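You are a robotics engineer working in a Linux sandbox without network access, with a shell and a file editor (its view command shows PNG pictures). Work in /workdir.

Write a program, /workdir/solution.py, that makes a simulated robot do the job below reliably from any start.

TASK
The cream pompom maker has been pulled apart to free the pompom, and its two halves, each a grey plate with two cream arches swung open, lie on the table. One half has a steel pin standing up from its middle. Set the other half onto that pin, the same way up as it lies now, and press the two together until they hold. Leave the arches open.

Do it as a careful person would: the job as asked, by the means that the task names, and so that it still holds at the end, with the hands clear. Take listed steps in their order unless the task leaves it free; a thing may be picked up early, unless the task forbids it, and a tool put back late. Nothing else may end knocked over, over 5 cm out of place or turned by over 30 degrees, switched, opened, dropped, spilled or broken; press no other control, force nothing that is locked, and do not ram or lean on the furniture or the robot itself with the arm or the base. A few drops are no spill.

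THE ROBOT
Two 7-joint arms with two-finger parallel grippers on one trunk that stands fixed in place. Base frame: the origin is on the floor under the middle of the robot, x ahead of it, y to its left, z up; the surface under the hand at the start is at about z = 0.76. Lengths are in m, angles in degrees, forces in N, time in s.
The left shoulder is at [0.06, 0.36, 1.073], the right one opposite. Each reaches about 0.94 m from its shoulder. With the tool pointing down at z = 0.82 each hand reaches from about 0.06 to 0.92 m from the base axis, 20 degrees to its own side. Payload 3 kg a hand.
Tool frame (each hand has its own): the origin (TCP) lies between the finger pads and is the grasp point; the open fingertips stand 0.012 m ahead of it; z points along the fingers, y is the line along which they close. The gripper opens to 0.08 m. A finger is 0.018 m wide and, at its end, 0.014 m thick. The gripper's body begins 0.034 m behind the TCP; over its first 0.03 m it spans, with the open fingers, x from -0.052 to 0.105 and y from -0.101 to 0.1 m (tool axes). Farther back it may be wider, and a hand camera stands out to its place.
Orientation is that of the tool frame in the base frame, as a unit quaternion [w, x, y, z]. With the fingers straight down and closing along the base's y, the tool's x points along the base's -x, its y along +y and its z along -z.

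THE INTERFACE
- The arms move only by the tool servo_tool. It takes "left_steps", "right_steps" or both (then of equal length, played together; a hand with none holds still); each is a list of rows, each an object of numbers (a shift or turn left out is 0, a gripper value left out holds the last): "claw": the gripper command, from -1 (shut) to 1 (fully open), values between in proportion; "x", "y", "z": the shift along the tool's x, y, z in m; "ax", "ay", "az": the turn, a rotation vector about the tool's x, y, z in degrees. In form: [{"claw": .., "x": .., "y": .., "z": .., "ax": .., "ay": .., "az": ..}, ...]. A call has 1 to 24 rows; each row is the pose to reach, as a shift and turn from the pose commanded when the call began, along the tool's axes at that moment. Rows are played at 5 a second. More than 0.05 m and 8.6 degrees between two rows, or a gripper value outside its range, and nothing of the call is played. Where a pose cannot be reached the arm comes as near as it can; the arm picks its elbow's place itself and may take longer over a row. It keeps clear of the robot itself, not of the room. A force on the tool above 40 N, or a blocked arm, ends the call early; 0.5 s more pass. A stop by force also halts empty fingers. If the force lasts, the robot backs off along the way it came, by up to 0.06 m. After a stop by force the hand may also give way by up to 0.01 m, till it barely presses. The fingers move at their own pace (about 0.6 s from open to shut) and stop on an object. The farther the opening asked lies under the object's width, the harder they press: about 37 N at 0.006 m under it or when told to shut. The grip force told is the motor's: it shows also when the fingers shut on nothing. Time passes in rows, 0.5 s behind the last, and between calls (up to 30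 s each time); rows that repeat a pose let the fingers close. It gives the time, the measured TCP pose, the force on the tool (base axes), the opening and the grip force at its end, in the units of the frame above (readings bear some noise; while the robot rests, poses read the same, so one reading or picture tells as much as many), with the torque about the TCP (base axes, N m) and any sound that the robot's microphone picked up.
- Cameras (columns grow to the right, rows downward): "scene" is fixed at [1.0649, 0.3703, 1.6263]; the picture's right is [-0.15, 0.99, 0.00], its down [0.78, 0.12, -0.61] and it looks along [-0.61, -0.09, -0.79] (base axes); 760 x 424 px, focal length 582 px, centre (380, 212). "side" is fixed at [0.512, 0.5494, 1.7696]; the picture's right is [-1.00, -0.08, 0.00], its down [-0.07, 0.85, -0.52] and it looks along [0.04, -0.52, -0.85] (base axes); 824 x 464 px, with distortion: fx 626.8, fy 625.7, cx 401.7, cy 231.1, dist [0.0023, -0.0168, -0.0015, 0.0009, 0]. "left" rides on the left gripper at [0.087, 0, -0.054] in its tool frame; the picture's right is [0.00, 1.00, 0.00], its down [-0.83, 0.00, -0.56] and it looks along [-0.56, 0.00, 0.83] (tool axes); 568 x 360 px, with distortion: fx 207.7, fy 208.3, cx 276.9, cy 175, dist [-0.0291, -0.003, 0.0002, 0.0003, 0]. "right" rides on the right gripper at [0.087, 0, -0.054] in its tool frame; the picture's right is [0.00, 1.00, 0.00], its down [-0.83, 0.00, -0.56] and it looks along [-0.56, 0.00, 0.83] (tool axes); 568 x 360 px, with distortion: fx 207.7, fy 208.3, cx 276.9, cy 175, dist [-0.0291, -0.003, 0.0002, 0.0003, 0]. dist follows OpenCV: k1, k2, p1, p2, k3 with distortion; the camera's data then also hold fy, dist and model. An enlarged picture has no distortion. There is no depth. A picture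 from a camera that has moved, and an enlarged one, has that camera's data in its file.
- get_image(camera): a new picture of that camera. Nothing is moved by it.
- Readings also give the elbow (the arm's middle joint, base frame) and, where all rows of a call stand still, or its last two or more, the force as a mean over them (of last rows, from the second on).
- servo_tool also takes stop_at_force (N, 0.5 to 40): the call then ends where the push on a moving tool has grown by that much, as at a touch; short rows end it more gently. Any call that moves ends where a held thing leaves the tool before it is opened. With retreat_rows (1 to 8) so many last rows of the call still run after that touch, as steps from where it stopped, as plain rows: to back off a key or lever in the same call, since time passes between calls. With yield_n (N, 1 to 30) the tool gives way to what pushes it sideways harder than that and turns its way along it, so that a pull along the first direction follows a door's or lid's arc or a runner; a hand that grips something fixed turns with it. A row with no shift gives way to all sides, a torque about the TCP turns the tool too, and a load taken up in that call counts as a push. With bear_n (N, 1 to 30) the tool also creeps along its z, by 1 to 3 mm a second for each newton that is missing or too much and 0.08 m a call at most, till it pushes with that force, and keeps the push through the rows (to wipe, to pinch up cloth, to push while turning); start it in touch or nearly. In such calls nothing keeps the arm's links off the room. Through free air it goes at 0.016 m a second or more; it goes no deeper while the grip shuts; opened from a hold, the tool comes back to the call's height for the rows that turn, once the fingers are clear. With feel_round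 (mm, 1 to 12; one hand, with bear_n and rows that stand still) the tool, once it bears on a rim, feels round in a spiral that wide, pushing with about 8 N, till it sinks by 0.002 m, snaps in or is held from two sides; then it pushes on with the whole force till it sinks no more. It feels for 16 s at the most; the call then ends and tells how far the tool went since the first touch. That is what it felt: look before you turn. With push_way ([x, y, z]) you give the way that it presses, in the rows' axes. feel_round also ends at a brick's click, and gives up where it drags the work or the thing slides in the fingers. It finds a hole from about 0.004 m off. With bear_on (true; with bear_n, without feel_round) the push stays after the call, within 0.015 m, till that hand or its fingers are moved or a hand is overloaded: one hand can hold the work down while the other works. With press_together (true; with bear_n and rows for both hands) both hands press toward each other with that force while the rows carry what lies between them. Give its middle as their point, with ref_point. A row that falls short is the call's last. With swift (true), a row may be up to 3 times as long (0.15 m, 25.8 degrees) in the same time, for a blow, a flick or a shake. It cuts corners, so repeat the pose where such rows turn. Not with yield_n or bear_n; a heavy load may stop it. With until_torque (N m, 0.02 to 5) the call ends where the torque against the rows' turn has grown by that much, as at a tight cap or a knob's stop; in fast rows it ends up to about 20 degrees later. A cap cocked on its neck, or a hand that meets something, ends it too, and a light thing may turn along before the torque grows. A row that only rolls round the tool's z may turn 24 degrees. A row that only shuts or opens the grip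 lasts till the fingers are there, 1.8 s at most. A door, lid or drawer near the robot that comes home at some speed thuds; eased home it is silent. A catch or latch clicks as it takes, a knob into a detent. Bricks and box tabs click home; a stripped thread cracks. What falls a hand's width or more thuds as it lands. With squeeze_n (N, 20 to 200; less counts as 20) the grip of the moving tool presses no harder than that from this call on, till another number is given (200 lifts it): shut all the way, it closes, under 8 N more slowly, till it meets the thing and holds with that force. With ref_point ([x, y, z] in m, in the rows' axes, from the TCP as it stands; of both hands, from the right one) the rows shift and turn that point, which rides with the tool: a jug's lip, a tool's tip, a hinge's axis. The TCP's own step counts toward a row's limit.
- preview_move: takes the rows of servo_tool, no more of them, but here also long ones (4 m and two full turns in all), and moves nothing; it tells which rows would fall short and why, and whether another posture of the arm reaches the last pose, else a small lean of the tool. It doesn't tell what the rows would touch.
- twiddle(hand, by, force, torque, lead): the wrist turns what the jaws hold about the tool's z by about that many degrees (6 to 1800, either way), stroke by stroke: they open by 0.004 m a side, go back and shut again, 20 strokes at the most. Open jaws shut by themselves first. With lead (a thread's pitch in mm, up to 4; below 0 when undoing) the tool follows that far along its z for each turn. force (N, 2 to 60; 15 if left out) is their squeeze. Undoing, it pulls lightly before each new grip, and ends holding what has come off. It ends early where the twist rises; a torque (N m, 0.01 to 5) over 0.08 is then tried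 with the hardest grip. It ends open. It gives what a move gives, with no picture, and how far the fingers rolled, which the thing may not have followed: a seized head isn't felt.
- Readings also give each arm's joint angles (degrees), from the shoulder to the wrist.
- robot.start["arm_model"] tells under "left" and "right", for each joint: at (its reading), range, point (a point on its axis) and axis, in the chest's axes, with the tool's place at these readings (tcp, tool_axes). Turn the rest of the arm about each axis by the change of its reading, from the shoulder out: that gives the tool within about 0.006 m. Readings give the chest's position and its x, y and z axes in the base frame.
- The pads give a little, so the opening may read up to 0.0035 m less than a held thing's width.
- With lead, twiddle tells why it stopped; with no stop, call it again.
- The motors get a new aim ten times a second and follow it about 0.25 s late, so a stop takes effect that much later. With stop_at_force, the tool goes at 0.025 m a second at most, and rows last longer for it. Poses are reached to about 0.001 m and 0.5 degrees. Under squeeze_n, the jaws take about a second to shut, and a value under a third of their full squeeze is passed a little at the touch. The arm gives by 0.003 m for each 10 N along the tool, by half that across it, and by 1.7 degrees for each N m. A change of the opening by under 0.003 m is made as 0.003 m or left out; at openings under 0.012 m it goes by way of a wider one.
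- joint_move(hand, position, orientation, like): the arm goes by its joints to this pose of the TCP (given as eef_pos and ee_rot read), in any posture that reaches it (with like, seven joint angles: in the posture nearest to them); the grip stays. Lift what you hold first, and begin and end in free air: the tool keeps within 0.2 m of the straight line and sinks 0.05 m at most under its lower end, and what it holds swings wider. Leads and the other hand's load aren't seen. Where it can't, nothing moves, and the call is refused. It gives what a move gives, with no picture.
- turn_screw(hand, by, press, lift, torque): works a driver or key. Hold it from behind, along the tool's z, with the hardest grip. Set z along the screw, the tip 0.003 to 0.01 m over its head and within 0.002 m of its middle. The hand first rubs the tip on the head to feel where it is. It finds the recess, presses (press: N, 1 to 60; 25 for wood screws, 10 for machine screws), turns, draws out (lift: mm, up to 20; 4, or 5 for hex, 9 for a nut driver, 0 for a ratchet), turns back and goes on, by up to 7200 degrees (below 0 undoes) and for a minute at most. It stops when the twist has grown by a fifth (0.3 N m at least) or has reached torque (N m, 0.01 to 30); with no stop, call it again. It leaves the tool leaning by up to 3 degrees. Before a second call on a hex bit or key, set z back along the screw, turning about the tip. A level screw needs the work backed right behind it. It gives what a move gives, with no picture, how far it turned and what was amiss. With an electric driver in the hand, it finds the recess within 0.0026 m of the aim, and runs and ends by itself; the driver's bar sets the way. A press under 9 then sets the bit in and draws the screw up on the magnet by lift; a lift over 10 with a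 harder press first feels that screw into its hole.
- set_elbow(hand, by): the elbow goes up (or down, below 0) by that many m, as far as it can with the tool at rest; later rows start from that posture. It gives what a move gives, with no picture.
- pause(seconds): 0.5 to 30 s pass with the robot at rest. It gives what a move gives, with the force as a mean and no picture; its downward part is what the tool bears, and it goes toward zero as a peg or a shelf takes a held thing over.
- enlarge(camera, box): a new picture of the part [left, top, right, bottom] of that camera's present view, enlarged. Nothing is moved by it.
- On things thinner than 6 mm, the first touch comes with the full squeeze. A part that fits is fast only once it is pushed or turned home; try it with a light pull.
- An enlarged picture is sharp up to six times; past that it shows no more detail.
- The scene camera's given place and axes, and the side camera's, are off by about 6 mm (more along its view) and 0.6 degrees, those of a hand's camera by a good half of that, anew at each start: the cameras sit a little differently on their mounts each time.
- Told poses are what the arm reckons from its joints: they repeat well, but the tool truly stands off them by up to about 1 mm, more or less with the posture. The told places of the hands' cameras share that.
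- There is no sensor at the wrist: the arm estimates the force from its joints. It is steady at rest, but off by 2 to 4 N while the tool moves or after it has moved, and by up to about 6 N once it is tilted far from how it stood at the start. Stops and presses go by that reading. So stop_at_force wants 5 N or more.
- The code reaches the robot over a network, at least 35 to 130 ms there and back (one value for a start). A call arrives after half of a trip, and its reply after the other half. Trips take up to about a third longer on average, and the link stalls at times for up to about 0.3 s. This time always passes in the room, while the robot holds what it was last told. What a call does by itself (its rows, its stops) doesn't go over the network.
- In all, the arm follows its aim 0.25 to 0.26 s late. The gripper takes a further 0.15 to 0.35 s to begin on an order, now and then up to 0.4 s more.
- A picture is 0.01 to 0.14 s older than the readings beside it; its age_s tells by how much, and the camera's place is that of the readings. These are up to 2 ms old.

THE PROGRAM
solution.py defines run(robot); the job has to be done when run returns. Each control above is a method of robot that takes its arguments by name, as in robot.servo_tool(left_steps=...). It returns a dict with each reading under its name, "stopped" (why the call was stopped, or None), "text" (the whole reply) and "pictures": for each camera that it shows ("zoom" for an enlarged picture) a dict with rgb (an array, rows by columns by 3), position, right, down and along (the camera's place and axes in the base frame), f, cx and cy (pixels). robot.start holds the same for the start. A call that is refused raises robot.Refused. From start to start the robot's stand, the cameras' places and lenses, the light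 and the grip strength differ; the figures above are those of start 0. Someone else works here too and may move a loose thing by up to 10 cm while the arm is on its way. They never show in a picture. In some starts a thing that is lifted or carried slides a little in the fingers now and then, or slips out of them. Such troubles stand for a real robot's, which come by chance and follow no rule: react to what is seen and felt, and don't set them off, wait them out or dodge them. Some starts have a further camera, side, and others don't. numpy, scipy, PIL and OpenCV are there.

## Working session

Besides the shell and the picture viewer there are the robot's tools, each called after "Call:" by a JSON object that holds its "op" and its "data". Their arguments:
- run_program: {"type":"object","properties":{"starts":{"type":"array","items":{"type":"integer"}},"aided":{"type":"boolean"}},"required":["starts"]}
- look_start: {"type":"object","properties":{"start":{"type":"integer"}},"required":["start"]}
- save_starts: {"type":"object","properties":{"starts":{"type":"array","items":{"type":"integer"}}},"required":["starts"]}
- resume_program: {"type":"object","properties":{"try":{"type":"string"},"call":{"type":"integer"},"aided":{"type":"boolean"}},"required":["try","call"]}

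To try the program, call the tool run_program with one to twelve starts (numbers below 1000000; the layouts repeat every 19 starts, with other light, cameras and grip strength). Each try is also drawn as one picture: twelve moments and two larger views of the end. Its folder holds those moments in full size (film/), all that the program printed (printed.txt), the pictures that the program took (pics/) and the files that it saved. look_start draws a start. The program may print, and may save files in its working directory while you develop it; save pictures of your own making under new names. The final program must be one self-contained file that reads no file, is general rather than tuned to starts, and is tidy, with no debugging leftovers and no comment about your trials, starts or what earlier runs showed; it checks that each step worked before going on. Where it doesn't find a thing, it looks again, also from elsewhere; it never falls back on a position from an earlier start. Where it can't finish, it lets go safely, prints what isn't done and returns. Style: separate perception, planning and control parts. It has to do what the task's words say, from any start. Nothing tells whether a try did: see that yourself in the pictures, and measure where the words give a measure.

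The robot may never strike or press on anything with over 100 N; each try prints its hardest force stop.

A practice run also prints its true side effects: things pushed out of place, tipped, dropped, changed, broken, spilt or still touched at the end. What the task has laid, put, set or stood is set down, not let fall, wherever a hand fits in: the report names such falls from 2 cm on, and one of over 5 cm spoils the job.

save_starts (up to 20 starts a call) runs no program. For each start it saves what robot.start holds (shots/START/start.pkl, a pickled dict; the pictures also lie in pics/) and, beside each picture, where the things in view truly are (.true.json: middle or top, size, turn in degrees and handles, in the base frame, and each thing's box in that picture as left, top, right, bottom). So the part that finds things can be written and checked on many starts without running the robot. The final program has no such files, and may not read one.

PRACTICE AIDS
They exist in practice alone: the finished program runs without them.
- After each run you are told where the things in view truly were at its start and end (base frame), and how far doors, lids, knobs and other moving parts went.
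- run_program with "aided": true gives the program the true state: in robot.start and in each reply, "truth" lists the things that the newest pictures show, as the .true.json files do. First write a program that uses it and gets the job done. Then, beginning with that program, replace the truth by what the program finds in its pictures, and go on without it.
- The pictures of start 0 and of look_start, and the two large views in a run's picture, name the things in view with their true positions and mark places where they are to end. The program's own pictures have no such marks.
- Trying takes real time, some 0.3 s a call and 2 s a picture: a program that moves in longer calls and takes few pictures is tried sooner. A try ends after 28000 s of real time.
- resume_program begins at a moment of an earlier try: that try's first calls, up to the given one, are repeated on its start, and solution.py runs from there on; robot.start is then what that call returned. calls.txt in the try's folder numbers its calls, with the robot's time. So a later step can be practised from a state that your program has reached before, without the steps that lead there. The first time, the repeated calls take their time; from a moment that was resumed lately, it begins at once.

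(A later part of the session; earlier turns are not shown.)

Call:
{"op": "run_program", "data": {"starts": [1001,2047,3163,4280,5399,6512,7634,8755,9871,10990,12113,13236]}}

```text
start 1001: the program ran to its end; ended at 87 s after 61 calls; force stops 0; side effects: none; picture: runs/023_start1001/film.png
truly, at the start (base frame, m): cream first upper arch middle [0.655, -0.173, 0.765], turned to 172.0 degrees (shut 0.0, open 180.0); pompom maker half middle [0.65, -0.09, 0.768], turned -90.0 degrees; cream second lower arch middle [0.689, 0.11, 0.772], turned to 168.0 degrees (shut 0.0, open 180.0); loose yarn middle [0.757, -0.371, 0.773]; index card middle [0.625, -0.505, 0.761], turned -87.0 degrees; cream second upper arch middle [0.647, -0.007, 0.765], turned to 168.0 degrees (shut 0.0, open 180.0); pompom maker half middle [0.65, 0.41, 0.785], turned -78.0 degrees; red first upper arch middle [0.644, 0.405, 0.782], turned to 0.0 degrees (shut 0.0, open 180.0); red first lower arch middle [0.644, 0.405, 0.771], turned to 0.0 degrees (shut 0.0, open 180.0); red second upper arch middle [0.656, 0.415, 0.782], turned to -0.0 degrees (shut 0.0, open 180.0); pompom middle [0.759, 0.048, 0.786]; red second lower arch middle [0.656, 0.415, 0.771], turned to -0.0 degrees (shut 0.0, open 180.0); pompom maker middle [0.65, 0.41, 0.768], turned -78.0 degrees; pompom maker middle [0.772, 0.114, 0.768], turned 1.0 degrees; rubber stamp middle [0.73, -0.545, 0.798], turned -84.0 degrees; pompom tie middle [0.769, 0.355, 0.764]
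truly, at the end (base frame, m): pompom maker half middle [0.772, 0.114, 0.785], turned 1.0 degrees; pompom middle [0.759, 0.048, 0.786]; pompom maker middle [0.772, 0.114, 0.768], turned 0.0 degrees; cream second upper arch middle [0.689, 0.11, 0.781], turned to 168.0 degrees (shut 0.0, open 180.0); cream first upper arch middle [0.855, 0.12, 0.781], turned to 172.0 degrees (shut 0.0, open 180.0); cream second lower arch middle [0.689, 0.111, 0.772], turned to 168.0 degrees (shut 0.0, open 180.0); cream first lower arch middle [0.855, 0.12, 0.772], turned to 172.0 degrees (shut 0.0, open 180.0); long pompom tie middle [0.809, 0.044, 0.765]; short pompom tie middle [0.805, 0.044, 0.763]; yarn snippet middle [0.808, 0.198, 0.761], turned -98.0 degrees; pompom hanging loop middle [0.775, -0.001, 0.765]; pompom tie middle [0.769, 0.355, 0.764]; cereal bowl middle [1.02, 0.04, 0.794], turned -90.0 degrees; pompom middle [0.796, 0.402, 0.78]; index card middle [0.625, -0.505, 0.761], turned -87.0 degrees; pompom maker half middle [0.65, 0.41, 0.785], turned -78.0 degrees
truly, parts that move: cream first upper arch turns from 0 (shut) to 180 (open) degrees: 172 at the start, 172 to 172 on the way, 172 at the end; cream second lower arch turns from 0 (shut) to 180 (open) degrees: 168 at the start, 168 to 168 on the way, 168 at the end; cream second upper arch turns from 0 (shut) to 180 (open) degrees: 168 at the start, 168 to 168 on the way, 168 at the end; red first upper arch turns from 0 (shut) to 180 (open) degrees: 0 at the start, 0 to 0 on the way, 0 at the end; red first lower arch turns from 0 (shut) to 180 (open) degrees: 0 at the start, 0 to 0 on the way, 0 at the end; red second upper arch turns from 0 (shut) to 180 (open) degrees: -0 at the start, -0 to -0 on the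 way, -0 at the end; red second lower arch turns from 0 (shut) to 180 (open) degrees: -0 at the start, -0 to -0 on the way, -0 at the end; cream first lower arch turns from 0 (shut) to 180 (open) degrees: 172 at the start, 172 to 172 on the way, 172 at the end
Done: the halves are pressed together and hold.

start 2047: the program ran to its end; ended at 84 s after 57 calls; force stops 0; side effects: none; picture: runs/023_start2047/film.png
truly, at the start (base frame, m): cream first upper arch middle [0.705, -0.173, 0.765], turned to 172.0 degrees (shut 0.0, open 180.0); pompom maker half middle [0.7, 0.41, 0.785], turned -78.0 degrees; pompom maker half middle [0.7, -0.09, 0.768], turned -90.0 degrees; red first upper arch middle [0.694, 0.405, 0.782], turned to 0.0 degrees (shut 0.0, open 180.0); red first lower arch middle [0.694, 0.405, 0.771], turned to 0.0 degrees (shut 0.0, open 180.0); red second upper arch middle [0.706, 0.415, 0.782], turned to -0.0 degrees (shut 0.0, open 180.0); cream second lower arch middle [0.739, 0.11, 0.772], turned to 168.0 degrees (shut 0.0, open 180.0); red second lower arch middle [0.706, 0.415, 0.771], turned to -0.0 degrees (shut 0.0, open 180.0); pompom maker middle [0.7, 0.41, 0.768], turned -78.0 degrees; yarn snippet middle [0.77, 0.35, 0.761], turned 4.0 degrees; cream second upper arch middle [0.697, -0.007, 0.765], turned to 168.0 degrees (shut 0.0, open 180.0); pompom tie middle [0.818, 0.355, 0.764]; pompom maker middle [0.822, 0.114, 0.768], turned 1.0 degrees; pompom middle [0.809, 0.048, 0.786]; pompom middle [0.846, 0.402, 0.78]; loose yarn middle [0.807, -0.371, 0.773]
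truly, at the end (base frame, m): pompom maker half middle [0.822, 0.115, 0.785], turned 1.0 degrees; pompom middle [0.809, 0.048, 0.786]; pompom maker middle [0.822, 0.115, 0.768], turned 1.0 degrees; cream first upper arch middle [0.905, 0.121, 0.781], turned to 172.0 degrees (shut 0.0, open 180.0); cream second upper arch middle [0.739, 0.111, 0.781], turned to 168.0 degrees (shut 0.0, open 180.0); cream first lower arch middle [0.905, 0.121, 0.772], turned to 172.0 degrees (shut 0.0, open 180.0); cream second lower arch middle [0.739, 0.111, 0.772], turned to 168.0 degrees (shut 0.0, open 180.0); long pompom tie middle [0.859, 0.044, 0.765]; short pompom tie middle [0.855, 0.044, 0.763]; yarn snippet middle [0.858, 0.198, 0.761], turned -98.0 degrees; pompom hanging loop middle [0.825, -0.001, 0.765]; pompom tie middle [0.818, 0.355, 0.764]; yarn snippet middle [0.77, 0.35, 0.761], turned 4.0 degrees; cereal bowl middle [1.07, 0.04, 0.794], turned -90.0 degrees; pompom middle [0.846, 0.402, 0.78]; pompom maker half middle [0.7, 0.41, 0.785], turned -78.0 degrees
truly, parts that move: cream first upper arch turns from 0 (shut) to 180 (open) degrees: 172 at the start, 172 to 172 on the way, 172 at the end; red first upper arch turns from 0 (shut) to 180 (open) degrees: 0 at the start, 0 to 0 on the way, 0 at the end; red first lower arch turns from 0 (shut) to 180 (open) degrees: 0 at the start, 0 to 0 on the way, 0 at the end; red second upper arch turns from 0 (shut) to 180 (open) degrees: -0 at the start, -0 to -0 on the way, -0 at the end; cream second lower arch turns from 0 (shut) to 180 (open) degrees: 168 at the start, 168 to 168 on the way, 168 at the end; red second lower arch turns from 0 (shut) to 180 (open) degrees: -0 at the start, -0 to -0 on the way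, -0 at the end; cream second upper arch turns from 0 (shut) to 180 (open) degrees: 168 at the start, 168 to 168 on the way, 168 at the end; orange first upper arch turns from 0 (shut) to 180 (open) degrees: 0 at the start, 0 to 0 on the way, 0 at the end
Done: the halves are pressed together and hold.

start 3163: the program ran to its end; ended at 88 s after 55 calls; force stops 0; side effects: none; picture: runs/023_start3163/film.png
truly, at the start (base frame, m): pompom maker half middle [0.6, 0.46, 0.785], turned -78.0 degrees; red first upper arch middle [0.594, 0.455, 0.782], turned to 0.0 degrees (shut 0.0, open 180.0); red second upper arch middle [0.606, 0.465, 0.782], turned to -0.0 degrees (shut 0.0, open 180.0); red first lower arch middle [0.594, 0.455, 0.771], turned to 0.0 degrees (shut 0.0, open 180.0); red second lower arch middle [0.606, 0.465, 0.771], turned to -0.0 degrees (shut 0.0, open 180.0); pompom maker middle [0.6, 0.46, 0.768], turned -78.0 degrees; pompom tie middle [0.719, 0.405, 0.764]; pompom middle [0.746, 0.452, 0.78]; cream first upper arch middle [0.605, -0.123, 0.765], turned to 172.0 degrees (shut 0.0, open 180.0); loose yarn middle [0.707, -0.321, 0.773]; pompom maker half middle [0.615, 0.605, 0.785], turned -98.0 degrees; cream second lower arch middle [0.639, 0.16, 0.772], turned to 168.0 degrees (shut 0.0, open 180.0); orange first upper arch middle [0.599, 0.604, 0.781], turned to 0.0 degrees (shut 0.0, open 180.0); pompom maker half middle [0.6, -0.04, 0.768], turned -90.0 degrees; orange second upper arch middle [0.631, 0.606, 0.781], turned to -0.0 degrees (shut 0.0, open 180.0); orange first lower arch middle [0.599, 0.604, 0.772], turned to 0.0 degrees (shut 0.0, open 180.0)
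truly, at the end (base frame, m): pompom maker half middle [0.722, 0.163, 0.785], turned 1.0 degrees; pompom middle [0.709, 0.098, 0.786]; pompom maker middle [0.722, 0.163, 0.768], turned 2.0 degrees; cream first upper arch middle [0.805, 0.17, 0.781], turned to 172.0 degrees (shut 0.0, open 180.0); cream second upper arch middle [0.639, 0.159, 0.781], turned to 168.0 degrees (shut 0.0, open 180.0); cream first lower arch middle [0.805, 0.171, 0.772], turned to 172.0 degrees (shut 0.0, open 180.0); cream second lower arch middle [0.639, 0.157, 0.772], turned to 168.0 degrees (shut 0.0, open 180.0); long pompom tie middle [0.759, 0.094, 0.765]; short pompom tie middle [0.755, 0.094, 0.763]; yarn snippet middle [0.758, 0.248, 0.761], turned -98.0 degrees; pompom hanging loop middle [0.725, 0.049, 0.765]; pompom tie middle [0.719, 0.405, 0.764]; cereal bowl middle [0.97, 0.09, 0.794], turned -90.0 degrees; index card middle [0.575, -0.455, 0.761], turned -87.0 degrees; pompom middle [0.746, 0.452, 0.78]; ink pad middle [0.615, -0.6, 0.768], turned -90.0 degrees
truly, parts that move: red first upper arch turns from 0 (shut) to 180 (open) degrees: 0 at the start, 0 to 0 on the way, 0 at the end; red second upper arch turns from 0 (shut) to 180 (open) degrees: -0 at the start, -0 to -0 on the way, -0 at the end; red first lower arch turns from 0 (shut) to 180 (open) degrees: 0 at the start, 0 to 0 on the way, 0 at the end; red second lower arch turns from 0 (shut) to 180 (open) degrees: -0 at the start, -0 to -0 on the way, -0 at the end; cream first upper arch turns from 0 (shut) to 180 (open) degrees: 172 at the start, 172 to 172 on the way, 172 at the end; cream second lower arch turns from 0 (shut) to 180 (open) degrees: 168 at the start, 168 to 168 on the way, 168 at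 the end; orange first upper arch turns from 0 (shut) to 180 (open) degrees: 0 at the start, 0 to 0 on the way, 0 at the end; orange second upper arch turns from 0 (shut) to 180 (open) degrees: -0 at the start, -0 to -0 on the way, -0 at the end
Done: the halves are pressed together and hold.

start 4280: the program ran to its end; ended at 84 s after 58 calls; force stops 0; side effects: none; picture: runs/023_start4280/film.png
truly, at the start (base frame, m): cream first upper arch middle [0.705, -0.173, 0.765], turned to 172.0 degrees (shut 0.0, open 180.0); cream second lower arch middle [0.739, 0.11, 0.772], turned to 168.0 degrees (shut 0.0, open 180.0); pompom maker half middle [0.7, -0.09, 0.768], turned -90.0 degrees; pompom maker half middle [0.7, 0.41, 0.785], turned -78.0 degrees; red first upper arch middle [0.694, 0.405, 0.782], turned to 0.0 degrees (shut 0.0, open 180.0); loose yarn middle [0.807, -0.371, 0.773]; red first lower arch middle [0.694, 0.405, 0.771], turned to 0.0 degrees (shut 0.0, open 180.0); red second upper arch middle [0.706, 0.415, 0.782], turned to -0.0 degrees (shut 0.0, open 180.0); index card middle [0.675, -0.505, 0.761], turned -87.0 degrees; red second lower arch middle [0.706, 0.415, 0.771], turned to -0.0 degrees (shut 0.0, open 180.0); pompom maker middle [0.7, 0.41, 0.768], turned -78.0 degrees; pompom maker middle [0.822, 0.114, 0.768], turned 1.0 degrees; pompom middle [0.809, 0.048, 0.786]; cream second upper arch middle [0.697, -0.007, 0.765], turned to 168.0 degrees (shut 0.0, open 180.0); pompom tie middle [0.819, 0.355, 0.764]; pompom middle [0.846, 0.402, 0.78]
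truly, at the end (base frame, m): cream pompom maker pin middle [0.822, 0.114, 0.781], turned to -0.4 degrees (shut 0.0, open 360.0); pompom maker half middle [0.822, 0.114, 0.785], turned 1.0 degrees; pompom middle [0.809, 0.048, 0.786]; pompom maker middle [0.822, 0.114, 0.768], turned 1.0 degrees; cream first upper arch middle [0.905, 0.12, 0.781], turned to 172.0 degrees (shut 0.0, open 180.0); cream second upper arch middle [0.739, 0.111, 0.781], turned to 168.0 degrees (shut 0.0, open 180.0); cream first lower arch middle [0.905, 0.121, 0.772], turned to 172.0 degrees (shut 0.0, open 180.0); cream second lower arch middle [0.739, 0.11, 0.772], turned to 168.0 degrees (shut 0.0, open 180.0); long pompom tie middle [0.859, 0.044, 0.765]; short pompom tie middle [0.855, 0.044, 0.763]; yarn snippet middle [0.858, 0.198, 0.761], turned -98.0 degrees; pompom hanging loop middle [0.825, -0.001, 0.765]; pompom tie middle [0.819, 0.355, 0.764]; cereal bowl middle [1.07, 0.04, 0.794], turned -90.0 degrees; pompom middle [0.846, 0.402, 0.78]; pompom maker half middle [0.7, 0.41, 0.785], turned -78.0 degrees
truly, parts that move: cream first upper arch turns from 0 (shut) to 180 (open) degrees: 172 at the start, 172 to 172 on the way, 172 at the end; cream second lower arch turns from 0 (shut) to 180 (open) degrees: 168 at the start, 168 to 168 on the way, 168 at the end; red first upper arch turns from 0 (shut) to 180 (open) degrees: 0 at the start, 0 to 0 on the way, 0 at the end; red first lower arch turns from 0 (shut) to 180 (open) degrees: 0 at the start, 0 to 0 on the way, 0 at the end; red second upper arch turns from 0 (shut) to 180 (open) degrees: -0 at the start, -0 to -0 on the way, -0 at the end; red second lower arch turns from 0 (shut) to 180 (open) degrees: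 -0 at the start, -0 to -0 on the way, -0 at the end; cream second upper arch turns from 0 (shut) to 180 (open) degrees: 168 at the start, 168 to 168 on the way, 168 at the end; cream first lower arch turns from 0 (shut) to 180 (open) degrees: 172 at the start, 172 to 172 on the way, 172 at the end
Done: the halves are pressed together and hold.

start 5399: the program ran to its end; ended at 90 s after 57 calls; force stops 0; side effects: none; picture: runs/023_start5399/film.png
truly, at the start (base frame, m): cream first upper arch middle [0.605, -0.123, 0.765], turned to 172.0 degrees (shut 0.0, open 180.0); pompom maker half middle [0.6, -0.04, 0.768], turned -90.0 degrees; cream second lower arch middle [0.639, 0.16, 0.772], turned to 168.0 degrees (shut 0.0, open 180.0); yarn snippet middle [0.67, 0.4, 0.761], turned 4.0 degrees; pompom maker half middle [0.6, 0.46, 0.785], turned -78.0 degrees; red first upper arch middle [0.594, 0.455, 0.782], turned to 0.0 degrees (shut 0.0, open 180.0); pompom maker middle [0.722, 0.164, 0.768], turned 1.0 degrees; red second upper arch middle [0.606, 0.465, 0.782], turned to -0.0 degrees (shut 0.0, open 180.0); red first lower arch middle [0.594, 0.455, 0.771], turned to 0.0 degrees (shut 0.0, open 180.0); cream second upper arch middle [0.597, 0.043, 0.765], turned to 168.0 degrees (shut 0.0, open 180.0); pompom middle [0.709, 0.098, 0.786]; pompom tie middle [0.718, 0.405, 0.764]; red second lower arch middle [0.606, 0.465, 0.771], turned to -0.0 degrees (shut 0.0, open 180.0); loose yarn middle [0.707, -0.321, 0.773]; pompom maker middle [0.6, 0.46, 0.768], turned -78.0 degrees; pompom middle [0.746, 0.452, 0.78]
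truly, at the end (base frame, m): pompom maker half middle [0.721, 0.164, 0.785], turned 1.0 degrees; pompom middle [0.709, 0.098, 0.786]; pompom maker middle [0.721, 0.164, 0.768], turned 1.0 degrees; cream first upper arch middle [0.804, 0.17, 0.781], turned to 172.0 degrees (shut 0.0, open 180.0); cream second upper arch middle [0.638, 0.16, 0.781], turned to 168.1 degrees (shut 0.0, open 180.0); cream first lower arch middle [0.804, 0.17, 0.772], turned to 172.0 degrees (shut 0.0, open 180.0); cream second lower arch middle [0.638, 0.16, 0.772], turned to 168.0 degrees (shut 0.0, open 180.0); long pompom tie middle [0.759, 0.094, 0.765]; short pompom tie middle [0.755, 0.094, 0.763]; yarn snippet middle [0.758, 0.248, 0.761], turned -98.0 degrees; pompom hanging loop middle [0.725, 0.049, 0.765]; yarn snippet middle [0.67, 0.4, 0.761], turned 4.0 degrees; cereal bowl middle [0.97, 0.09, 0.794], turned -90.0 degrees; index card middle [0.575, -0.455, 0.761], turned -87.0 degrees; ink pad middle [0.615, -0.6, 0.768], turned -90.0 degrees; pompom maker half middle [0.6, 0.46, 0.785], turned -78.0 degrees
truly, parts that move: cream first upper arch turns from 0 (shut) to 180 (open) degrees: 172 at the start, 172 to 172 on the way, 172 at the end; cream second lower arch turns from 0 (shut) to 180 (open) degrees: 168 at the start, 168 to 168 on the way, 168 at the end; red first upper arch turns from 0 (shut) to 180 (open) degrees: 0 at the start, 0 to 0 on the way, 0 at the end; red second upper arch turns from 0 (shut) to 180 (open) degrees: -0 at the start, -0 to -0 on the way, -0 at the end; red first lower arch turns from 0 (shut) to 180 (open) degrees: 0 at the start, 0 to 0 on the way, 0 at the end; cream second upper arch turns from 0 (shut) to 180 (open) degrees: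 168 at the start, 168 to 168.1 on the way, 168.1 at the end; red second lower arch turns from 0 (shut) to 180 (open) degrees: -0 at the start, -0 to -0 on the way, -0 at the end; cream first lower arch turns from 0 (shut) to 180 (open) degrees: 172 at the start, 172 to 172 on the way, 172 at the end
Done: the halves are pressed together and hold.

start 6512: the program ran to its end; ended at 85 s after 56 calls; force stops 0; side effects: none; picture: runs/023_start6512/film.png
truly, at the start (base frame, m): pompom maker half middle [0.7, 0.41, 0.785], turned -78.0 degrees; red first upper arch middle [0.694, 0.405, 0.782], turned to 0.0 degrees (shut 0.0, open 180.0); red first lower arch middle [0.694, 0.405, 0.771], turned to 0.0 degrees (shut 0.0, open 180.0); red second upper arch middle [0.706, 0.415, 0.782], turned to -0.0 degrees (shut 0.0, open 180.0); cream second lower arch middle [0.739, 0.11, 0.772], turned to 168.0 degrees (shut 0.0, open 180.0); cream first upper arch middle [0.705, -0.173, 0.765], turned to 172.0 degrees (shut 0.0, open 180.0); pompom maker half middle [0.7, -0.09, 0.768], turned -90.0 degrees; red second lower arch middle [0.706, 0.415, 0.771], turned to -0.0 degrees (shut 0.0, open 180.0); pompom maker middle [0.7, 0.41, 0.768], turned -78.0 degrees; yarn snippet middle [0.77, 0.35, 0.761], turned 4.0 degrees; cream second upper arch middle [0.697, -0.007, 0.765], turned to 168.0 degrees (shut 0.0, open 180.0); pompom tie middle [0.819, 0.355, 0.764]; pompom maker middle [0.822, 0.114, 0.768], turned 1.0 degrees; pompom middle [0.809, 0.048, 0.786]; pompom middle [0.846, 0.402, 0.78]; loose yarn middle [0.807, -0.371, 0.773]
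truly, at the end (base frame, m): pompom maker half middle [0.823, 0.116, 0.785], turned 1.0 degrees; pompom middle [0.809, 0.048, 0.786]; pompom maker middle [0.823, 0.116, 0.768], turned 0.0 degrees; cream first upper arch middle [0.905, 0.122, 0.781], turned to 172.0 degrees (shut 0.0, open 180.0); cream second upper arch middle [0.739, 0.112, 0.781], turned to 168.0 degrees (shut 0.0, open 180.0); cream first lower arch middle [0.906, 0.12, 0.772], turned to 172.0 degrees (shut 0.0, open 180.0); cream second lower arch middle [0.739, 0.114, 0.772], turned to 168.0 degrees (shut 0.0, open 180.0); long pompom tie middle [0.859, 0.044, 0.765]; short pompom tie middle [0.855, 0.044, 0.763]; yarn snippet middle [0.858, 0.198, 0.761], turned -98.0 degrees; pompom hanging loop middle [0.825, -0.001, 0.765]; pompom tie middle [0.819, 0.355, 0.764]; yarn snippet middle [0.77, 0.35, 0.761], turned 4.0 degrees; cereal bowl middle [1.07, 0.04, 0.794], turned -90.0 degrees; pompom middle [0.846, 0.402, 0.78]; pompom maker half middle [0.7, 0.41, 0.785], turned -78.0 degrees
truly, parts that move: red first upper arch turns from 0 (shut) to 180 (open) degrees: 0 at the start, 0 to 0 on the way, 0 at the end; red first lower arch turns from 0 (shut) to 180 (open) degrees: 0 at the start, 0 to 0 on the way, 0 at the end; red second upper arch turns from 0 (shut) to 180 (open) degrees: -0 at the start, -0 to -0 on the way, -0 at the end; cream second lower arch turns from 0 (shut) to 180 (open) degrees: 168 at the start, 168 to 168 on the way, 168 at the end; cream first upper arch turns from 0 (shut) to 180 (open) degrees: 172 at the start, 172 to 172 on the way, 172 at the end; red second lower arch turns from 0 (shut) to 180 (open) degrees: -0 at the start, -0 to -0 on the way,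 -0 at the end; cream second upper arch turns from 0 (shut) to 180 (open) degrees: 168 at the start, 168 to 168 on the way, 168 at the end; orange first upper arch turns from 0 (shut) to 180 (open) degrees: 0 at the start, 0 to 0 on the way, 0 at the end
Done: the halves are pressed together and hold.

start 7634: the program ran to its end; ended at 87 s after 61 calls; force stops 0; side effects: none; picture: runs/023_start7634/film.png
truly, at the start (base frame, m): cream first upper arch middle [0.655, -0.173, 0.765], turned to 172.0 degrees (shut 0.0, open 180.0); pompom maker half middle [0.65, -0.09, 0.768], turned -90.0 degrees; cream second upper arch middle [0.647, -0.007, 0.765], turned to 168.0 degrees (shut 0.0, open 180.0); loose yarn middle [0.757, -0.371, 0.773]; cream second lower arch middle [0.689, 0.11, 0.772], turned to 168.0 degrees (shut 0.0, open 180.0); pompom hanging loop middle [0.775, -0.001, 0.765]; pompom middle [0.759, 0.048, 0.786]; pompom maker half middle [0.65, 0.41, 0.785], turned -78.0 degrees; red first upper arch middle [0.644, 0.405, 0.782], turned to 0.0 degrees (shut 0.0, open 180.0); red first lower arch middle [0.644, 0.405, 0.771], turned to 0.0 degrees (shut 0.0, open 180.0); red second upper arch middle [0.656, 0.415, 0.782], turned to -0.0 degrees (shut 0.0, open 180.0); red second lower arch middle [0.656, 0.415, 0.771], turned to -0.0 degrees (shut 0.0, open 180.0); pompom maker middle [0.65, 0.41, 0.768], turned -78.0 degrees; yarn snippet middle [0.72, 0.35, 0.761], turned 4.0 degrees; short pompom tie middle [0.805, 0.044, 0.763]; long pompom tie middle [0.809, 0.044, 0.765]
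truly, at the end (base frame, m): pompom maker half middle [0.771, 0.115, 0.785], turned 3.0 degrees; pompom middle [0.759, 0.048, 0.786]; pompom maker middle [0.771, 0.115, 0.768], turned 0.0 degrees; cream second upper arch middle [0.689, 0.108, 0.781], turned to 168.2 degrees (shut 0.0, open 180.0); cream first upper arch middle [0.854, 0.124, 0.781], turned to 172.3 degrees (shut 0.0, open 180.0); cream second lower arch middle [0.688, 0.112, 0.772], turned to 168.0 degrees (shut 0.0, open 180.0); cream first lower arch middle [0.854, 0.12, 0.772], turned to 172.0 degrees (shut 0.0, open 180.0); long pompom tie middle [0.809, 0.044, 0.765]; short pompom tie middle [0.805, 0.044, 0.763]; yarn snippet middle [0.808, 0.198, 0.761], turned -98.0 degrees; pompom hanging loop middle [0.775, -0.001, 0.765]; pompom tie middle [0.769, 0.355, 0.764]; yarn snippet middle [0.72, 0.35, 0.761], turned 4.0 degrees; cereal bowl middle [1.02, 0.04, 0.794], turned -90.0 degrees; pompom middle [0.796, 0.402, 0.78]; index card middle [0.625, -0.505, 0.761], turned -87.0 degrees
truly, parts that move: cream first upper arch turns from 0 (shut) to 180 (open) degrees: 172 at the start, 172 to 172.3 on the way, 172.3 at the end; cream second upper arch turns from 0 (shut) to 180 (open) degrees: 168 at the start, 168 to 168.2 on the way, 168.2 at the end; cream second lower arch turns from 0 (shut) to 180 (open) degrees: 168 at the start, 168 to 168 on the way, 168 at the end; red first upper arch turns from 0 (shut) to 180 (open) degrees: 0 at the start, 0 to 0 on the way, 0 at the end; red first lower arch turns from 0 (shut) to 180 (open) degrees: 0 at the start, 0 to 0 on the way, 0 at the end; red second upper arch turns from 0 (shut) to 180 (open) degrees: -0 at the start, -0 to -0 on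 the way, -0 at the end; red second lower arch turns from 0 (shut) to 180 (open) degrees: -0 at the start, -0 to -0 on the way, -0 at the end; cream first lower arch turns from 0 (shut) to 180 (open) degrees: 172 at the start, 172 to 172 on the way, 172 at the end
Done: the halves are pressed together and hold.

start 8755: the program ran to its end; ended at 83 s after 53 calls; force stops 0; side effects: none; picture: runs/023_start8755/film.png
truly, at the start (base frame, m): cream first upper arch middle [0.655, -0.173, 0.765], turned to 172.0 degrees (shut 0.0, open 180.0); red first upper arch middle [0.644, 0.405, 0.782], turned to 0.0 degrees (shut 0.0, open 180.0); pompom maker half middle [0.65, 0.41, 0.785], turned -78.0 degrees; loose yarn middle [0.757, -0.371, 0.773]; pompom maker half middle [0.65, -0.09, 0.768], turned -90.0 degrees; red first lower arch middle [0.644, 0.405, 0.771], turned to 0.0 degrees (shut 0.0, open 180.0); red second upper arch middle [0.656, 0.415, 0.782], turned to -0.0 degrees (shut 0.0, open 180.0); pompom maker middle [0.65, 0.41, 0.768], turned -78.0 degrees; red second lower arch middle [0.656, 0.415, 0.771], turned to -0.0 degrees (shut 0.0, open 180.0); cream second lower arch middle [0.689, 0.11, 0.772], turned to 168.0 degrees (shut 0.0, open 180.0); index card middle [0.625, -0.505, 0.761], turned -87.0 degrees; cream second upper arch middle [0.647, -0.007, 0.765], turned to 168.0 degrees (shut 0.0, open 180.0); pompom tie middle [0.768, 0.355, 0.764]; rubber stamp middle [0.73, -0.545, 0.798], turned -84.0 degrees; yarn winder spindle middle [0.825, -0.535, 0.83], turned to 0.0 degrees (shut 0.0, open 360.0); pompom maker middle [0.772, 0.114, 0.768], turned 1.0 degrees
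truly, at the end (base frame, m): pompom maker half middle [0.772, 0.114, 0.785], turned 11.0 degrees; pompom middle [0.759, 0.048, 0.786]; pompom maker middle [0.772, 0.114, 0.768], turned 1.0 degrees; cream first upper arch middle [0.853, 0.135, 0.781], turned to 171.8 degrees (shut 0.0, open 180.0); cream second upper arch middle [0.691, 0.096, 0.781], turned to 167.8 degrees (shut 0.0, open 180.0); cream first lower arch middle [0.855, 0.12, 0.772], turned to 172.0 degrees (shut 0.0, open 180.0); cream second lower arch middle [0.689, 0.111, 0.772], turned to 168.0 degrees (shut 0.0, open 180.0); long pompom tie middle [0.809, 0.044, 0.765]; short pompom tie middle [0.805, 0.044, 0.763]; yarn snippet middle [0.808, 0.198, 0.761], turned -98.0 degrees; pompom hanging loop middle [0.775, -0.001, 0.765]; pompom tie middle [0.768, 0.355, 0.764]; yarn snippet middle [0.72, 0.35, 0.761], turned 4.0 degrees; cereal bowl middle [1.02, 0.04, 0.794], turned -90.0 degrees; pompom middle [0.796, 0.402, 0.78]; index card middle [0.625, -0.505, 0.761], turned -87.0 degrees
truly, parts that move: cream first upper arch turns from 0 (shut) to 180 (open) degrees: 172 at the start, 171.8 to 172.2 on the way, 171.8 at the end; red first upper arch turns from 0 (shut) to 180 (open) degrees: 0 at the start, 0 to 0 on the way, 0 at the end; red first lower arch turns from 0 (shut) to 180 (open) degrees: 0 at the start, 0 to 0 on the way, 0 at the end; red second upper arch turns from 0 (shut) to 180 (open) degrees: -0 at the start, -0 to -0 on the way, -0 at the end; red second lower arch turns from 0 (shut) to 180 (open) degrees: -0 at the start, -0 to -0 on the way, -0 at the end; cream second lower arch turns from 0 (shut) to 180 (open) degrees: 168 at the start, 168 to 168 on the way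, 168 at the end; cream second upper arch turns from 0 (shut) to 180 (open) degrees: 168 at the start, 167.8 to 168.1 on the way, 167.8 at the end; yarn winder spindle turns from 0 (shut) to 360 (open) degrees: 0 at the start, 0 to 0 on the way, 0 at the end
Done: the halves are pressed together and hold.

start 9871: the program ran to its end; ended at 81 s after 56 calls; force stops 0; side effects: none; picture: runs/023_start9871/film.png
truly, at the start (base frame, m): pompom maker half middle [0.65, 0.41, 0.785], turned -78.0 degrees; red first upper arch middle [0.644, 0.405, 0.782], turned to 0.0 degrees (shut 0.0, open 180.0); red second upper arch middle [0.656, 0.415, 0.782], turned to -0.0 degrees (shut 0.0, open 180.0); red first lower arch middle [0.644, 0.405, 0.771], turned to 0.0 degrees (shut 0.0, open 180.0); cream first upper arch middle [0.655, -0.173, 0.765], turned to 172.0 degrees (shut 0.0, open 180.0); red second lower arch middle [0.656, 0.415, 0.771], turned to -0.0 degrees (shut 0.0, open 180.0); pompom maker middle [0.65, 0.41, 0.768], turned -78.0 degrees; pompom maker half middle [0.65, -0.09, 0.768], turned -90.0 degrees; yarn snippet middle [0.72, 0.35, 0.761], turned 4.0 degrees; cream second lower arch middle [0.689, 0.11, 0.772], turned to 168.0 degrees (shut 0.0, open 180.0); pompom tie middle [0.769, 0.355, 0.764]; pompom middle [0.796, 0.402, 0.78]; cream second upper arch middle [0.647, -0.007, 0.765], turned to 168.0 degrees (shut 0.0, open 180.0); pompom maker middle [0.772, 0.114, 0.768], turned 1.0 degrees; pompom middle [0.759, 0.048, 0.786]; pompom maker half middle [0.665, 0.555, 0.785], turned -98.0 degrees
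truly, at the end (base frame, m): pompom maker half middle [0.772, 0.115, 0.785], turned 1.0 degrees; pompom middle [0.759, 0.048, 0.786]; pompom maker middle [0.772, 0.115, 0.768], turned 1.0 degrees; cream second upper arch middle [0.689, 0.111, 0.781], turned to 168.0 degrees (shut 0.0, open 180.0); cream first upper arch middle [0.855, 0.121, 0.781], turned to 172.0 degrees (shut 0.0, open 180.0); cream second lower arch middle [0.689, 0.111, 0.772], turned to 168.0 degrees (shut 0.0, open 180.0); cream first lower arch middle [0.855, 0.121, 0.772], turned to 172.0 degrees (shut 0.0, open 180.0); long pompom tie middle [0.809, 0.044, 0.765]; short pompom tie middle [0.805, 0.044, 0.763]; yarn snippet middle [0.808, 0.198, 0.761], turned -98.0 degrees; pompom hanging loop middle [0.775, -0.001, 0.765]; pompom tie middle [0.769, 0.355, 0.764]; yarn snippet middle [0.72, 0.35, 0.761], turned 4.0 degrees; pompom middle [0.796, 0.402, 0.78]; index card middle [0.625, -0.505, 0.761], turned -87.0 degrees; pompom maker half middle [0.65, 0.41, 0.785], turned -78.0 degrees
truly, parts that move: red first upper arch turns from 0 (shut) to 180 (open) degrees: 0 at the start, 0 to 0 on the way, 0 at the end; red second upper arch turns from 0 (shut) to 180 (open) degrees: -0 at the start, -0 to -0 on the way, -0 at the end; red first lower arch turns from 0 (shut) to 180 (open) degrees: 0 at the start, 0 to 0 on the way, 0 at the end; cream first upper arch turns from 0 (shut) to 180 (open) degrees: 172 at the start, 172 to 172 on the way, 172 at the end; red second lower arch turns from 0 (shut) to 180 (open) degrees: -0 at the start, -0 to -0 on the way, -0 at the end; cream second lower arch turns from 0 (shut) to 180 (open) degrees: 168 at the start, 168 to 168 on the way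, 168 at the end; cream second upper arch turns from 0 (shut) to 180 (open) degrees: 168 at the start, 168 to 168 on the way, 168 at the end; orange first upper arch turns from 0 (shut) to 180 (open) degrees: 0 at the start, 0 to 0 on the way, 0 at the end
Done: the halves are pressed together and hold.

start 10990: the program ran to its end; ended at 87 s after 56 calls; force stops 0; side effects: none; picture: runs/023_start10990/film.png
truly, at the start (base frame, m): pompom maker half middle [0.7, 0.41, 0.785], turned -78.0 degrees; red first upper arch middle [0.694, 0.405, 0.782], turned to 0.0 degrees (shut 0.0, open 180.0); red first lower arch middle [0.694, 0.405, 0.771], turned to 0.0 degrees (shut 0.0, open 180.0); red second upper arch middle [0.706, 0.415, 0.782], turned to -0.0 degrees (shut 0.0, open 180.0); red second lower arch middle [0.706, 0.415, 0.771], turned to -0.0 degrees (shut 0.0, open 180.0); pompom maker middle [0.7, 0.41, 0.768], turned -78.0 degrees; cream second lower arch middle [0.739, 0.11, 0.772], turned to 168.0 degrees (shut 0.0, open 180.0); pompom tie middle [0.819, 0.355, 0.764]; pompom middle [0.846, 0.402, 0.78]; pompom maker middle [0.822, 0.114, 0.768], turned 1.0 degrees; pompom middle [0.809, 0.048, 0.786]; cream first upper arch middle [0.705, -0.173, 0.765], turned to 172.0 degrees (shut 0.0, open 180.0); pompom maker half middle [0.715, 0.555, 0.785], turned -98.0 degrees; orange first upper arch middle [0.699, 0.554, 0.781], turned to 0.0 degrees (shut 0.0, open 180.0); orange first lower arch middle [0.699, 0.554, 0.772], turned to 0.0 degrees (shut 0.0, open 180.0); cream second upper arch middle [0.697, -0.007, 0.765], turned to 168.0 degrees (shut 0.0, open 180.0)
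truly, at the end (base frame, m): cream pompom maker pin middle [0.822, 0.115, 0.781], turned to -0.4 degrees (shut 0.0, open 360.0); pompom maker half middle [0.822, 0.115, 0.785], turned 1.0 degrees; pompom middle [0.809, 0.048, 0.786]; pompom maker middle [0.822, 0.115, 0.768], turned 1.0 degrees; cream second upper arch middle [0.739, 0.111, 0.781], turned to 168.0 degrees (shut 0.0, open 180.0); cream first upper arch middle [0.905, 0.121, 0.781], turned to 172.0 degrees (shut 0.0, open 180.0); cream second lower arch middle [0.739, 0.111, 0.772], turned to 168.0 degrees (shut 0.0, open 180.0); cream first lower arch middle [0.905, 0.121, 0.772], turned to 172.0 degrees (shut 0.0, open 180.0); long pompom tie middle [0.859, 0.044, 0.765]; short pompom tie middle [0.855, 0.044, 0.763]; yarn snippet middle [0.858, 0.198, 0.761], turned -98.0 degrees; pompom hanging loop middle [0.825, -0.001, 0.765]; pompom tie middle [0.819, 0.355, 0.764]; cereal bowl middle [1.07, 0.04, 0.794], turned -90.0 degrees; pompom middle [0.846, 0.402, 0.78]; pompom maker half middle [0.7, 0.41, 0.785], turned -78.0 degrees
truly, parts that move: red first upper arch turns from 0 (shut) to 180 (open) degrees: 0 at the start, 0 to 0 on the way, 0 at the end; red first lower arch turns from 0 (shut) to 180 (open) degrees: 0 at the start, 0 to 0 on the way, 0 at the end; red second upper arch turns from 0 (shut) to 180 (open) degrees: -0 at the start, -0 to -0 on the way, -0 at the end; red second lower arch turns from 0 (shut) to 180 (open) degrees: -0 at the start, -0 to -0 on the way, -0 at the end; cream second lower arch turns from 0 (shut) to 180 (open) degrees: 168 at the start, 168 to 168 on the way, 168 at the end; cream first upper arch turns from 0 (shut) to 180 (open) degrees: 172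 at the start, 172 to 172 on the way, 172 at the end; orange first upper arch turns from 0 (shut) to 180 (open) degrees: 0 at the start, 0 to 0 on the way, 0 at the end; orange first lower arch turns from 0 (shut) to 180 (open) degrees: 0 at the start, 0 to 0 on the way, 0 at the end
Done: the halves are pressed together and hold.

start 12113: the program ran to its end; ended at 80 s after 55 calls; force stops 0; side effects: none; picture: runs/023_start12113/film.png
truly, at the start (base frame, m): pompom maker half middle [0.65, 0.41, 0.785], turned -78.0 degrees; red first upper arch middle [0.644, 0.405, 0.782], turned to 0.0 degrees (shut 0.0, open 180.0); red second upper arch middle [0.656, 0.415, 0.782], turned to -0.0 degrees (shut 0.0, open 180.0); red first lower arch middle [0.644, 0.405, 0.771], turned to 0.0 degrees (shut 0.0, open 180.0); red second lower arch middle [0.656, 0.415, 0.771], turned to -0.0 degrees (shut 0.0, open 180.0); pompom maker middle [0.65, 0.41, 0.768], turned -78.0 degrees; yarn snippet middle [0.72, 0.35, 0.761], turned 4.0 degrees; cream first upper arch middle [0.655, -0.173, 0.765], turned to 172.0 degrees (shut 0.0, open 180.0); pompom tie middle [0.768, 0.355, 0.764]; pompom middle [0.796, 0.402, 0.78]; pompom maker half middle [0.65, -0.09, 0.768], turned -90.0 degrees; pompom maker half middle [0.665, 0.555, 0.785], turned -98.0 degrees; orange first upper arch middle [0.649, 0.554, 0.781], turned to 0.0 degrees (shut 0.0, open 180.0); orange first lower arch middle [0.649, 0.554, 0.772], turned to 0.0 degrees (shut 0.0, open 180.0); loose yarn middle [0.757, -0.371, 0.773]; orange second upper arch middle [0.681, 0.556, 0.781], turned to -0.0 degrees (shut 0.0, open 180.0)
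truly, at the end (base frame, m): pompom maker half middle [0.772, 0.115, 0.785], turned 1.0 degrees; pompom middle [0.759, 0.048, 0.786]; pompom maker middle [0.772, 0.115, 0.768], turned 0.0 degrees; cream second upper arch middle [0.689, 0.111, 0.781], turned to 168.0 degrees (shut 0.0, open 180.0); cream first upper arch middle [0.855, 0.122, 0.781], turned to 172.0 degrees (shut 0.0, open 180.0); cream second lower arch middle [0.689, 0.113, 0.772], turned to 168.0 degrees (shut 0.0, open 180.0); cream first lower arch middle [0.855, 0.121, 0.772], turned to 172.0 degrees (shut 0.0, open 180.0); long pompom tie middle [0.809, 0.044, 0.765]; short pompom tie middle [0.805, 0.044, 0.763]; yarn snippet middle [0.808, 0.198, 0.761], turned -98.0 degrees; pompom hanging loop middle [0.775, -0.001, 0.765]; pompom tie middle [0.768, 0.355, 0.764]; yarn snippet middle [0.72, 0.35, 0.761], turned 4.0 degrees; cereal bowl middle [1.02, 0.04, 0.794], turned -90.0 degrees; pompom middle [0.796, 0.402, 0.78]; index card middle [0.625, -0.505, 0.761], turned -87.0 degrees
truly, parts that move: red first upper arch turns from 0 (shut) to 180 (open) degrees: 0 at the start, 0 to 0 on the way, 0 at the end; red second upper arch turns from 0 (shut) to 180 (open) degrees: -0 at the start, -0 to -0 on the way, -0 at the end; red first lower arch turns from 0 (shut) to 180 (open) degrees: 0 at the start, 0 to 0 on the way, 0 at the end; red second lower arch turns from 0 (shut) to 180 (open) degrees: -0 at the start, -0 to -0 on the way, -0 at the end; cream first upper arch turns from 0 (shut) to 180 (open) degrees: 172 at the start, 172 to 172 on the way, 172 at the end; orange first upper arch turns from 0 (shut) to 180 (open) degrees: 0 at the start, 0 to 0 on the way, 0 at the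 end; orange first lower arch turns from 0 (shut) to 180 (open) degrees: 0 at the start, 0 to 0 on the way, 0 at the end; orange second upper arch turns from 0 (shut) to 180 (open) degrees: -0 at the start, -0 to -0 on the way, -0 at the end
Done: the halves are pressed together and hold.

start 13236: the program ran to its end; ended at 92 s after 56 calls; force stops 0; side effects: none; picture: runs/023_start13236/film.png
truly, at the start (base frame, m): cream first upper arch middle [0.605, -0.123, 0.765], turned to 172.0 degrees (shut 0.0, open 180.0); pompom maker half middle [0.6, -0.04, 0.768], turned -90.0 degrees; loose yarn middle [0.707, -0.321, 0.773]; cream second upper arch middle [0.597, 0.043, 0.765], turned to 168.0 degrees (shut 0.0, open 180.0); pompom maker half middle [0.6, 0.46, 0.785], turned -78.0 degrees; red first upper arch middle [0.594, 0.455, 0.782], turned to 0.0 degrees (shut 0.0, open 180.0); red second upper arch middle [0.606, 0.465, 0.782], turned to -0.0 degrees (shut 0.0, open 180.0); red first lower arch middle [0.594, 0.455, 0.771], turned to 0.0 degrees (shut 0.0, open 180.0); red second lower arch middle [0.606, 0.465, 0.771], turned to -0.0 degrees (shut 0.0, open 180.0); pompom tie middle [0.718, 0.405, 0.764]; cream second lower arch middle [0.639, 0.16, 0.772], turned to 168.0 degrees (shut 0.0, open 180.0); pompom hanging loop middle [0.725, 0.049, 0.765]; pompom middle [0.746, 0.452, 0.78]; pompom middle [0.709, 0.098, 0.786]; pompom maker middle [0.722, 0.164, 0.768], turned 1.0 degrees; index card middle [0.575, -0.455, 0.761], turned -87.0 degrees
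truly, at the end (base frame, m): pompom maker half middle [0.722, 0.164, 0.785], turned -4.0 degrees; pompom middle [0.709, 0.098, 0.786]; pompom maker middle [0.722, 0.164, 0.768], turned 1.0 degrees; cream first upper arch middle [0.805, 0.163, 0.781], turned to 171.9 degrees (shut 0.0, open 180.0); cream second upper arch middle [0.639, 0.167, 0.781], turned to 167.9 degrees (shut 0.0, open 180.0); cream first lower arch middle [0.805, 0.171, 0.772], turned to 172.0 degrees (shut 0.0, open 180.0); cream second lower arch middle [0.639, 0.16, 0.772], turned to 168.0 degrees (shut 0.0, open 180.0); long pompom tie middle [0.759, 0.094, 0.765]; short pompom tie middle [0.755, 0.094, 0.763]; yarn snippet middle [0.758, 0.248, 0.761], turned -98.0 degrees; pompom hanging loop middle [0.725, 0.049, 0.765]; pompom tie middle [0.718, 0.405, 0.764]; cereal bowl middle [0.97, 0.09, 0.794], turned -90.0 degrees; index card middle [0.575, -0.455, 0.761], turned -87.0 degrees; pompom middle [0.746, 0.452, 0.78]; ink pad middle [0.615, -0.6, 0.768], turned -90.0 degrees
truly, parts that move: cream first upper arch turns from 0 (shut) to 180 (open) degrees: 172 at the start, 171.9 to 172 on the way, 171.9 at the end; cream second upper arch turns from 0 (shut) to 180 (open) degrees: 168 at the start, 167.9 to 168 on the way, 167.9 at the end; red first upper arch turns from 0 (shut) to 180 (open) degrees: 0 at the start, 0 to 0 on the way, 0 at the end; red second upper arch turns from 0 (shut) to 180 (open) degrees: -0 at the start, -0 to -0 on the way, -0 at the end; red first lower arch turns from 0 (shut) to 180 (open) degrees: 0 at the start, 0 to 0 on the way, 0 at the end; red second lower arch turns from 0 (shut) to 180 (open) degrees: -0 at the start, -0 to -0 on the way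, -0 at the end; cream second lower arch turns from 0 (shut) to 180 (open) degrees: 168 at the start, 168 to 168 on the way, 168 at the end; cream first lower arch turns from 0 (shut) to 180 (open) degrees: 172 at the start, 172 to 172 on the way, 172 at the end
Done: the halves are pressed together and hold.
```

View /workdir/runs/023_start8755/film.png

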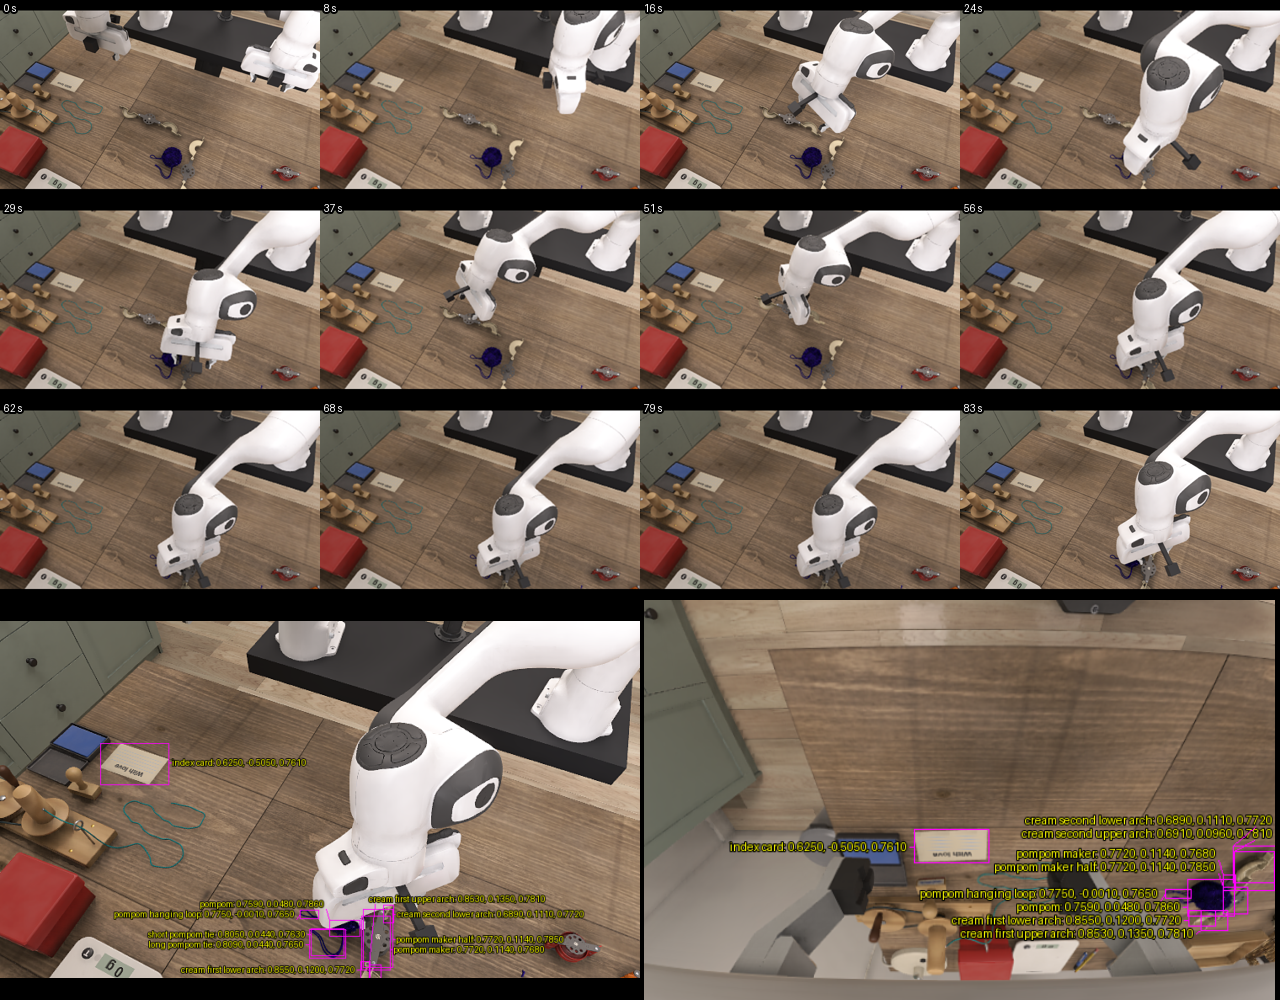

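```bash
cd /workdir && ls runs/023_start8755 runs/023_start8755/pics | head -50; tail -22 runs/023_start8755/calls.txt | cut -c1-160; grep -c -i snap runs/023_*/calls.txt; cat runs/023_*/printed.txt | sort | uniq -c
```

```text
runs/023_start8755:
calls.txt
film
film.png
pics
printed.txt
solution.py

runs/023_start8755/pics:
000_left.json
000_left.png
000_right.json
000_right.png
000_scene.json
000_scene.png
000_side.json
000_side.png
007_scene.json
007_scene.png
008_left.json
008_left.png
009_zoom.json
009_zoom.png
010_zoom.json
010_zoom.png
015_zoom.json
015_zoom.png
018_zoom.json
018_zoom.png
020_zoom.json
020_zoom.png
021_zoom.json
021_zoom.png
022_left.json
022_left.png
025_zoom.json
025_zoom.png
026_left.json
026_left.png
029_zoom.json
029_zoom.png
032_zoom.json
032_zoom.png
039_zoom.json
039_zoom.png
041_zoom.json
041_zoom.png
043_zoom.json
043_zoom.png
046_zoom.json
32 59.1 s servo_tool
33 59.3 s enlarge
34 60.5 s servo_tool
35 60.6 s enlarge
36 62.1 s servo_tool
37 62.3 s enlarge
38 63.9 s servo_tool
39 65.3 s servo_tool
40 66.8 s servo_tool
41 68.2 s servo_tool
42 69.7 s servo_tool
43 71.1 s servo_tool
44 72.5 s servo_tool
45 74.0 s servo_tool
46 74.1 s enlarge
47 75.5 s servo_tool
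48 75.7 s enlarge
49 77.3 s servo_tool
50 79.2 s servo_tool
51 81.4 s servo_tool
52 81.5 s enlarge
53 83.3 s servo_tool
runs/023_start1001/calls.txt:0
runs/023_start10990/calls.txt:0
runs/023_start12113/calls.txt:0
runs/023_start13236/calls.txt:0
runs/023_start2047/calls.txt:0
runs/023_start3163/calls.txt:0
runs/023_start4280/calls.txt:0
runs/023_start5399/calls.txt:0
runs/023_start6512/calls.txt:0
runs/023_start7634/calls.txt:0
runs/023_start8755/calls.txt:0
runs/023_start9871/calls.txt:0
     12 Done: the halves are pressed together and hold.
```

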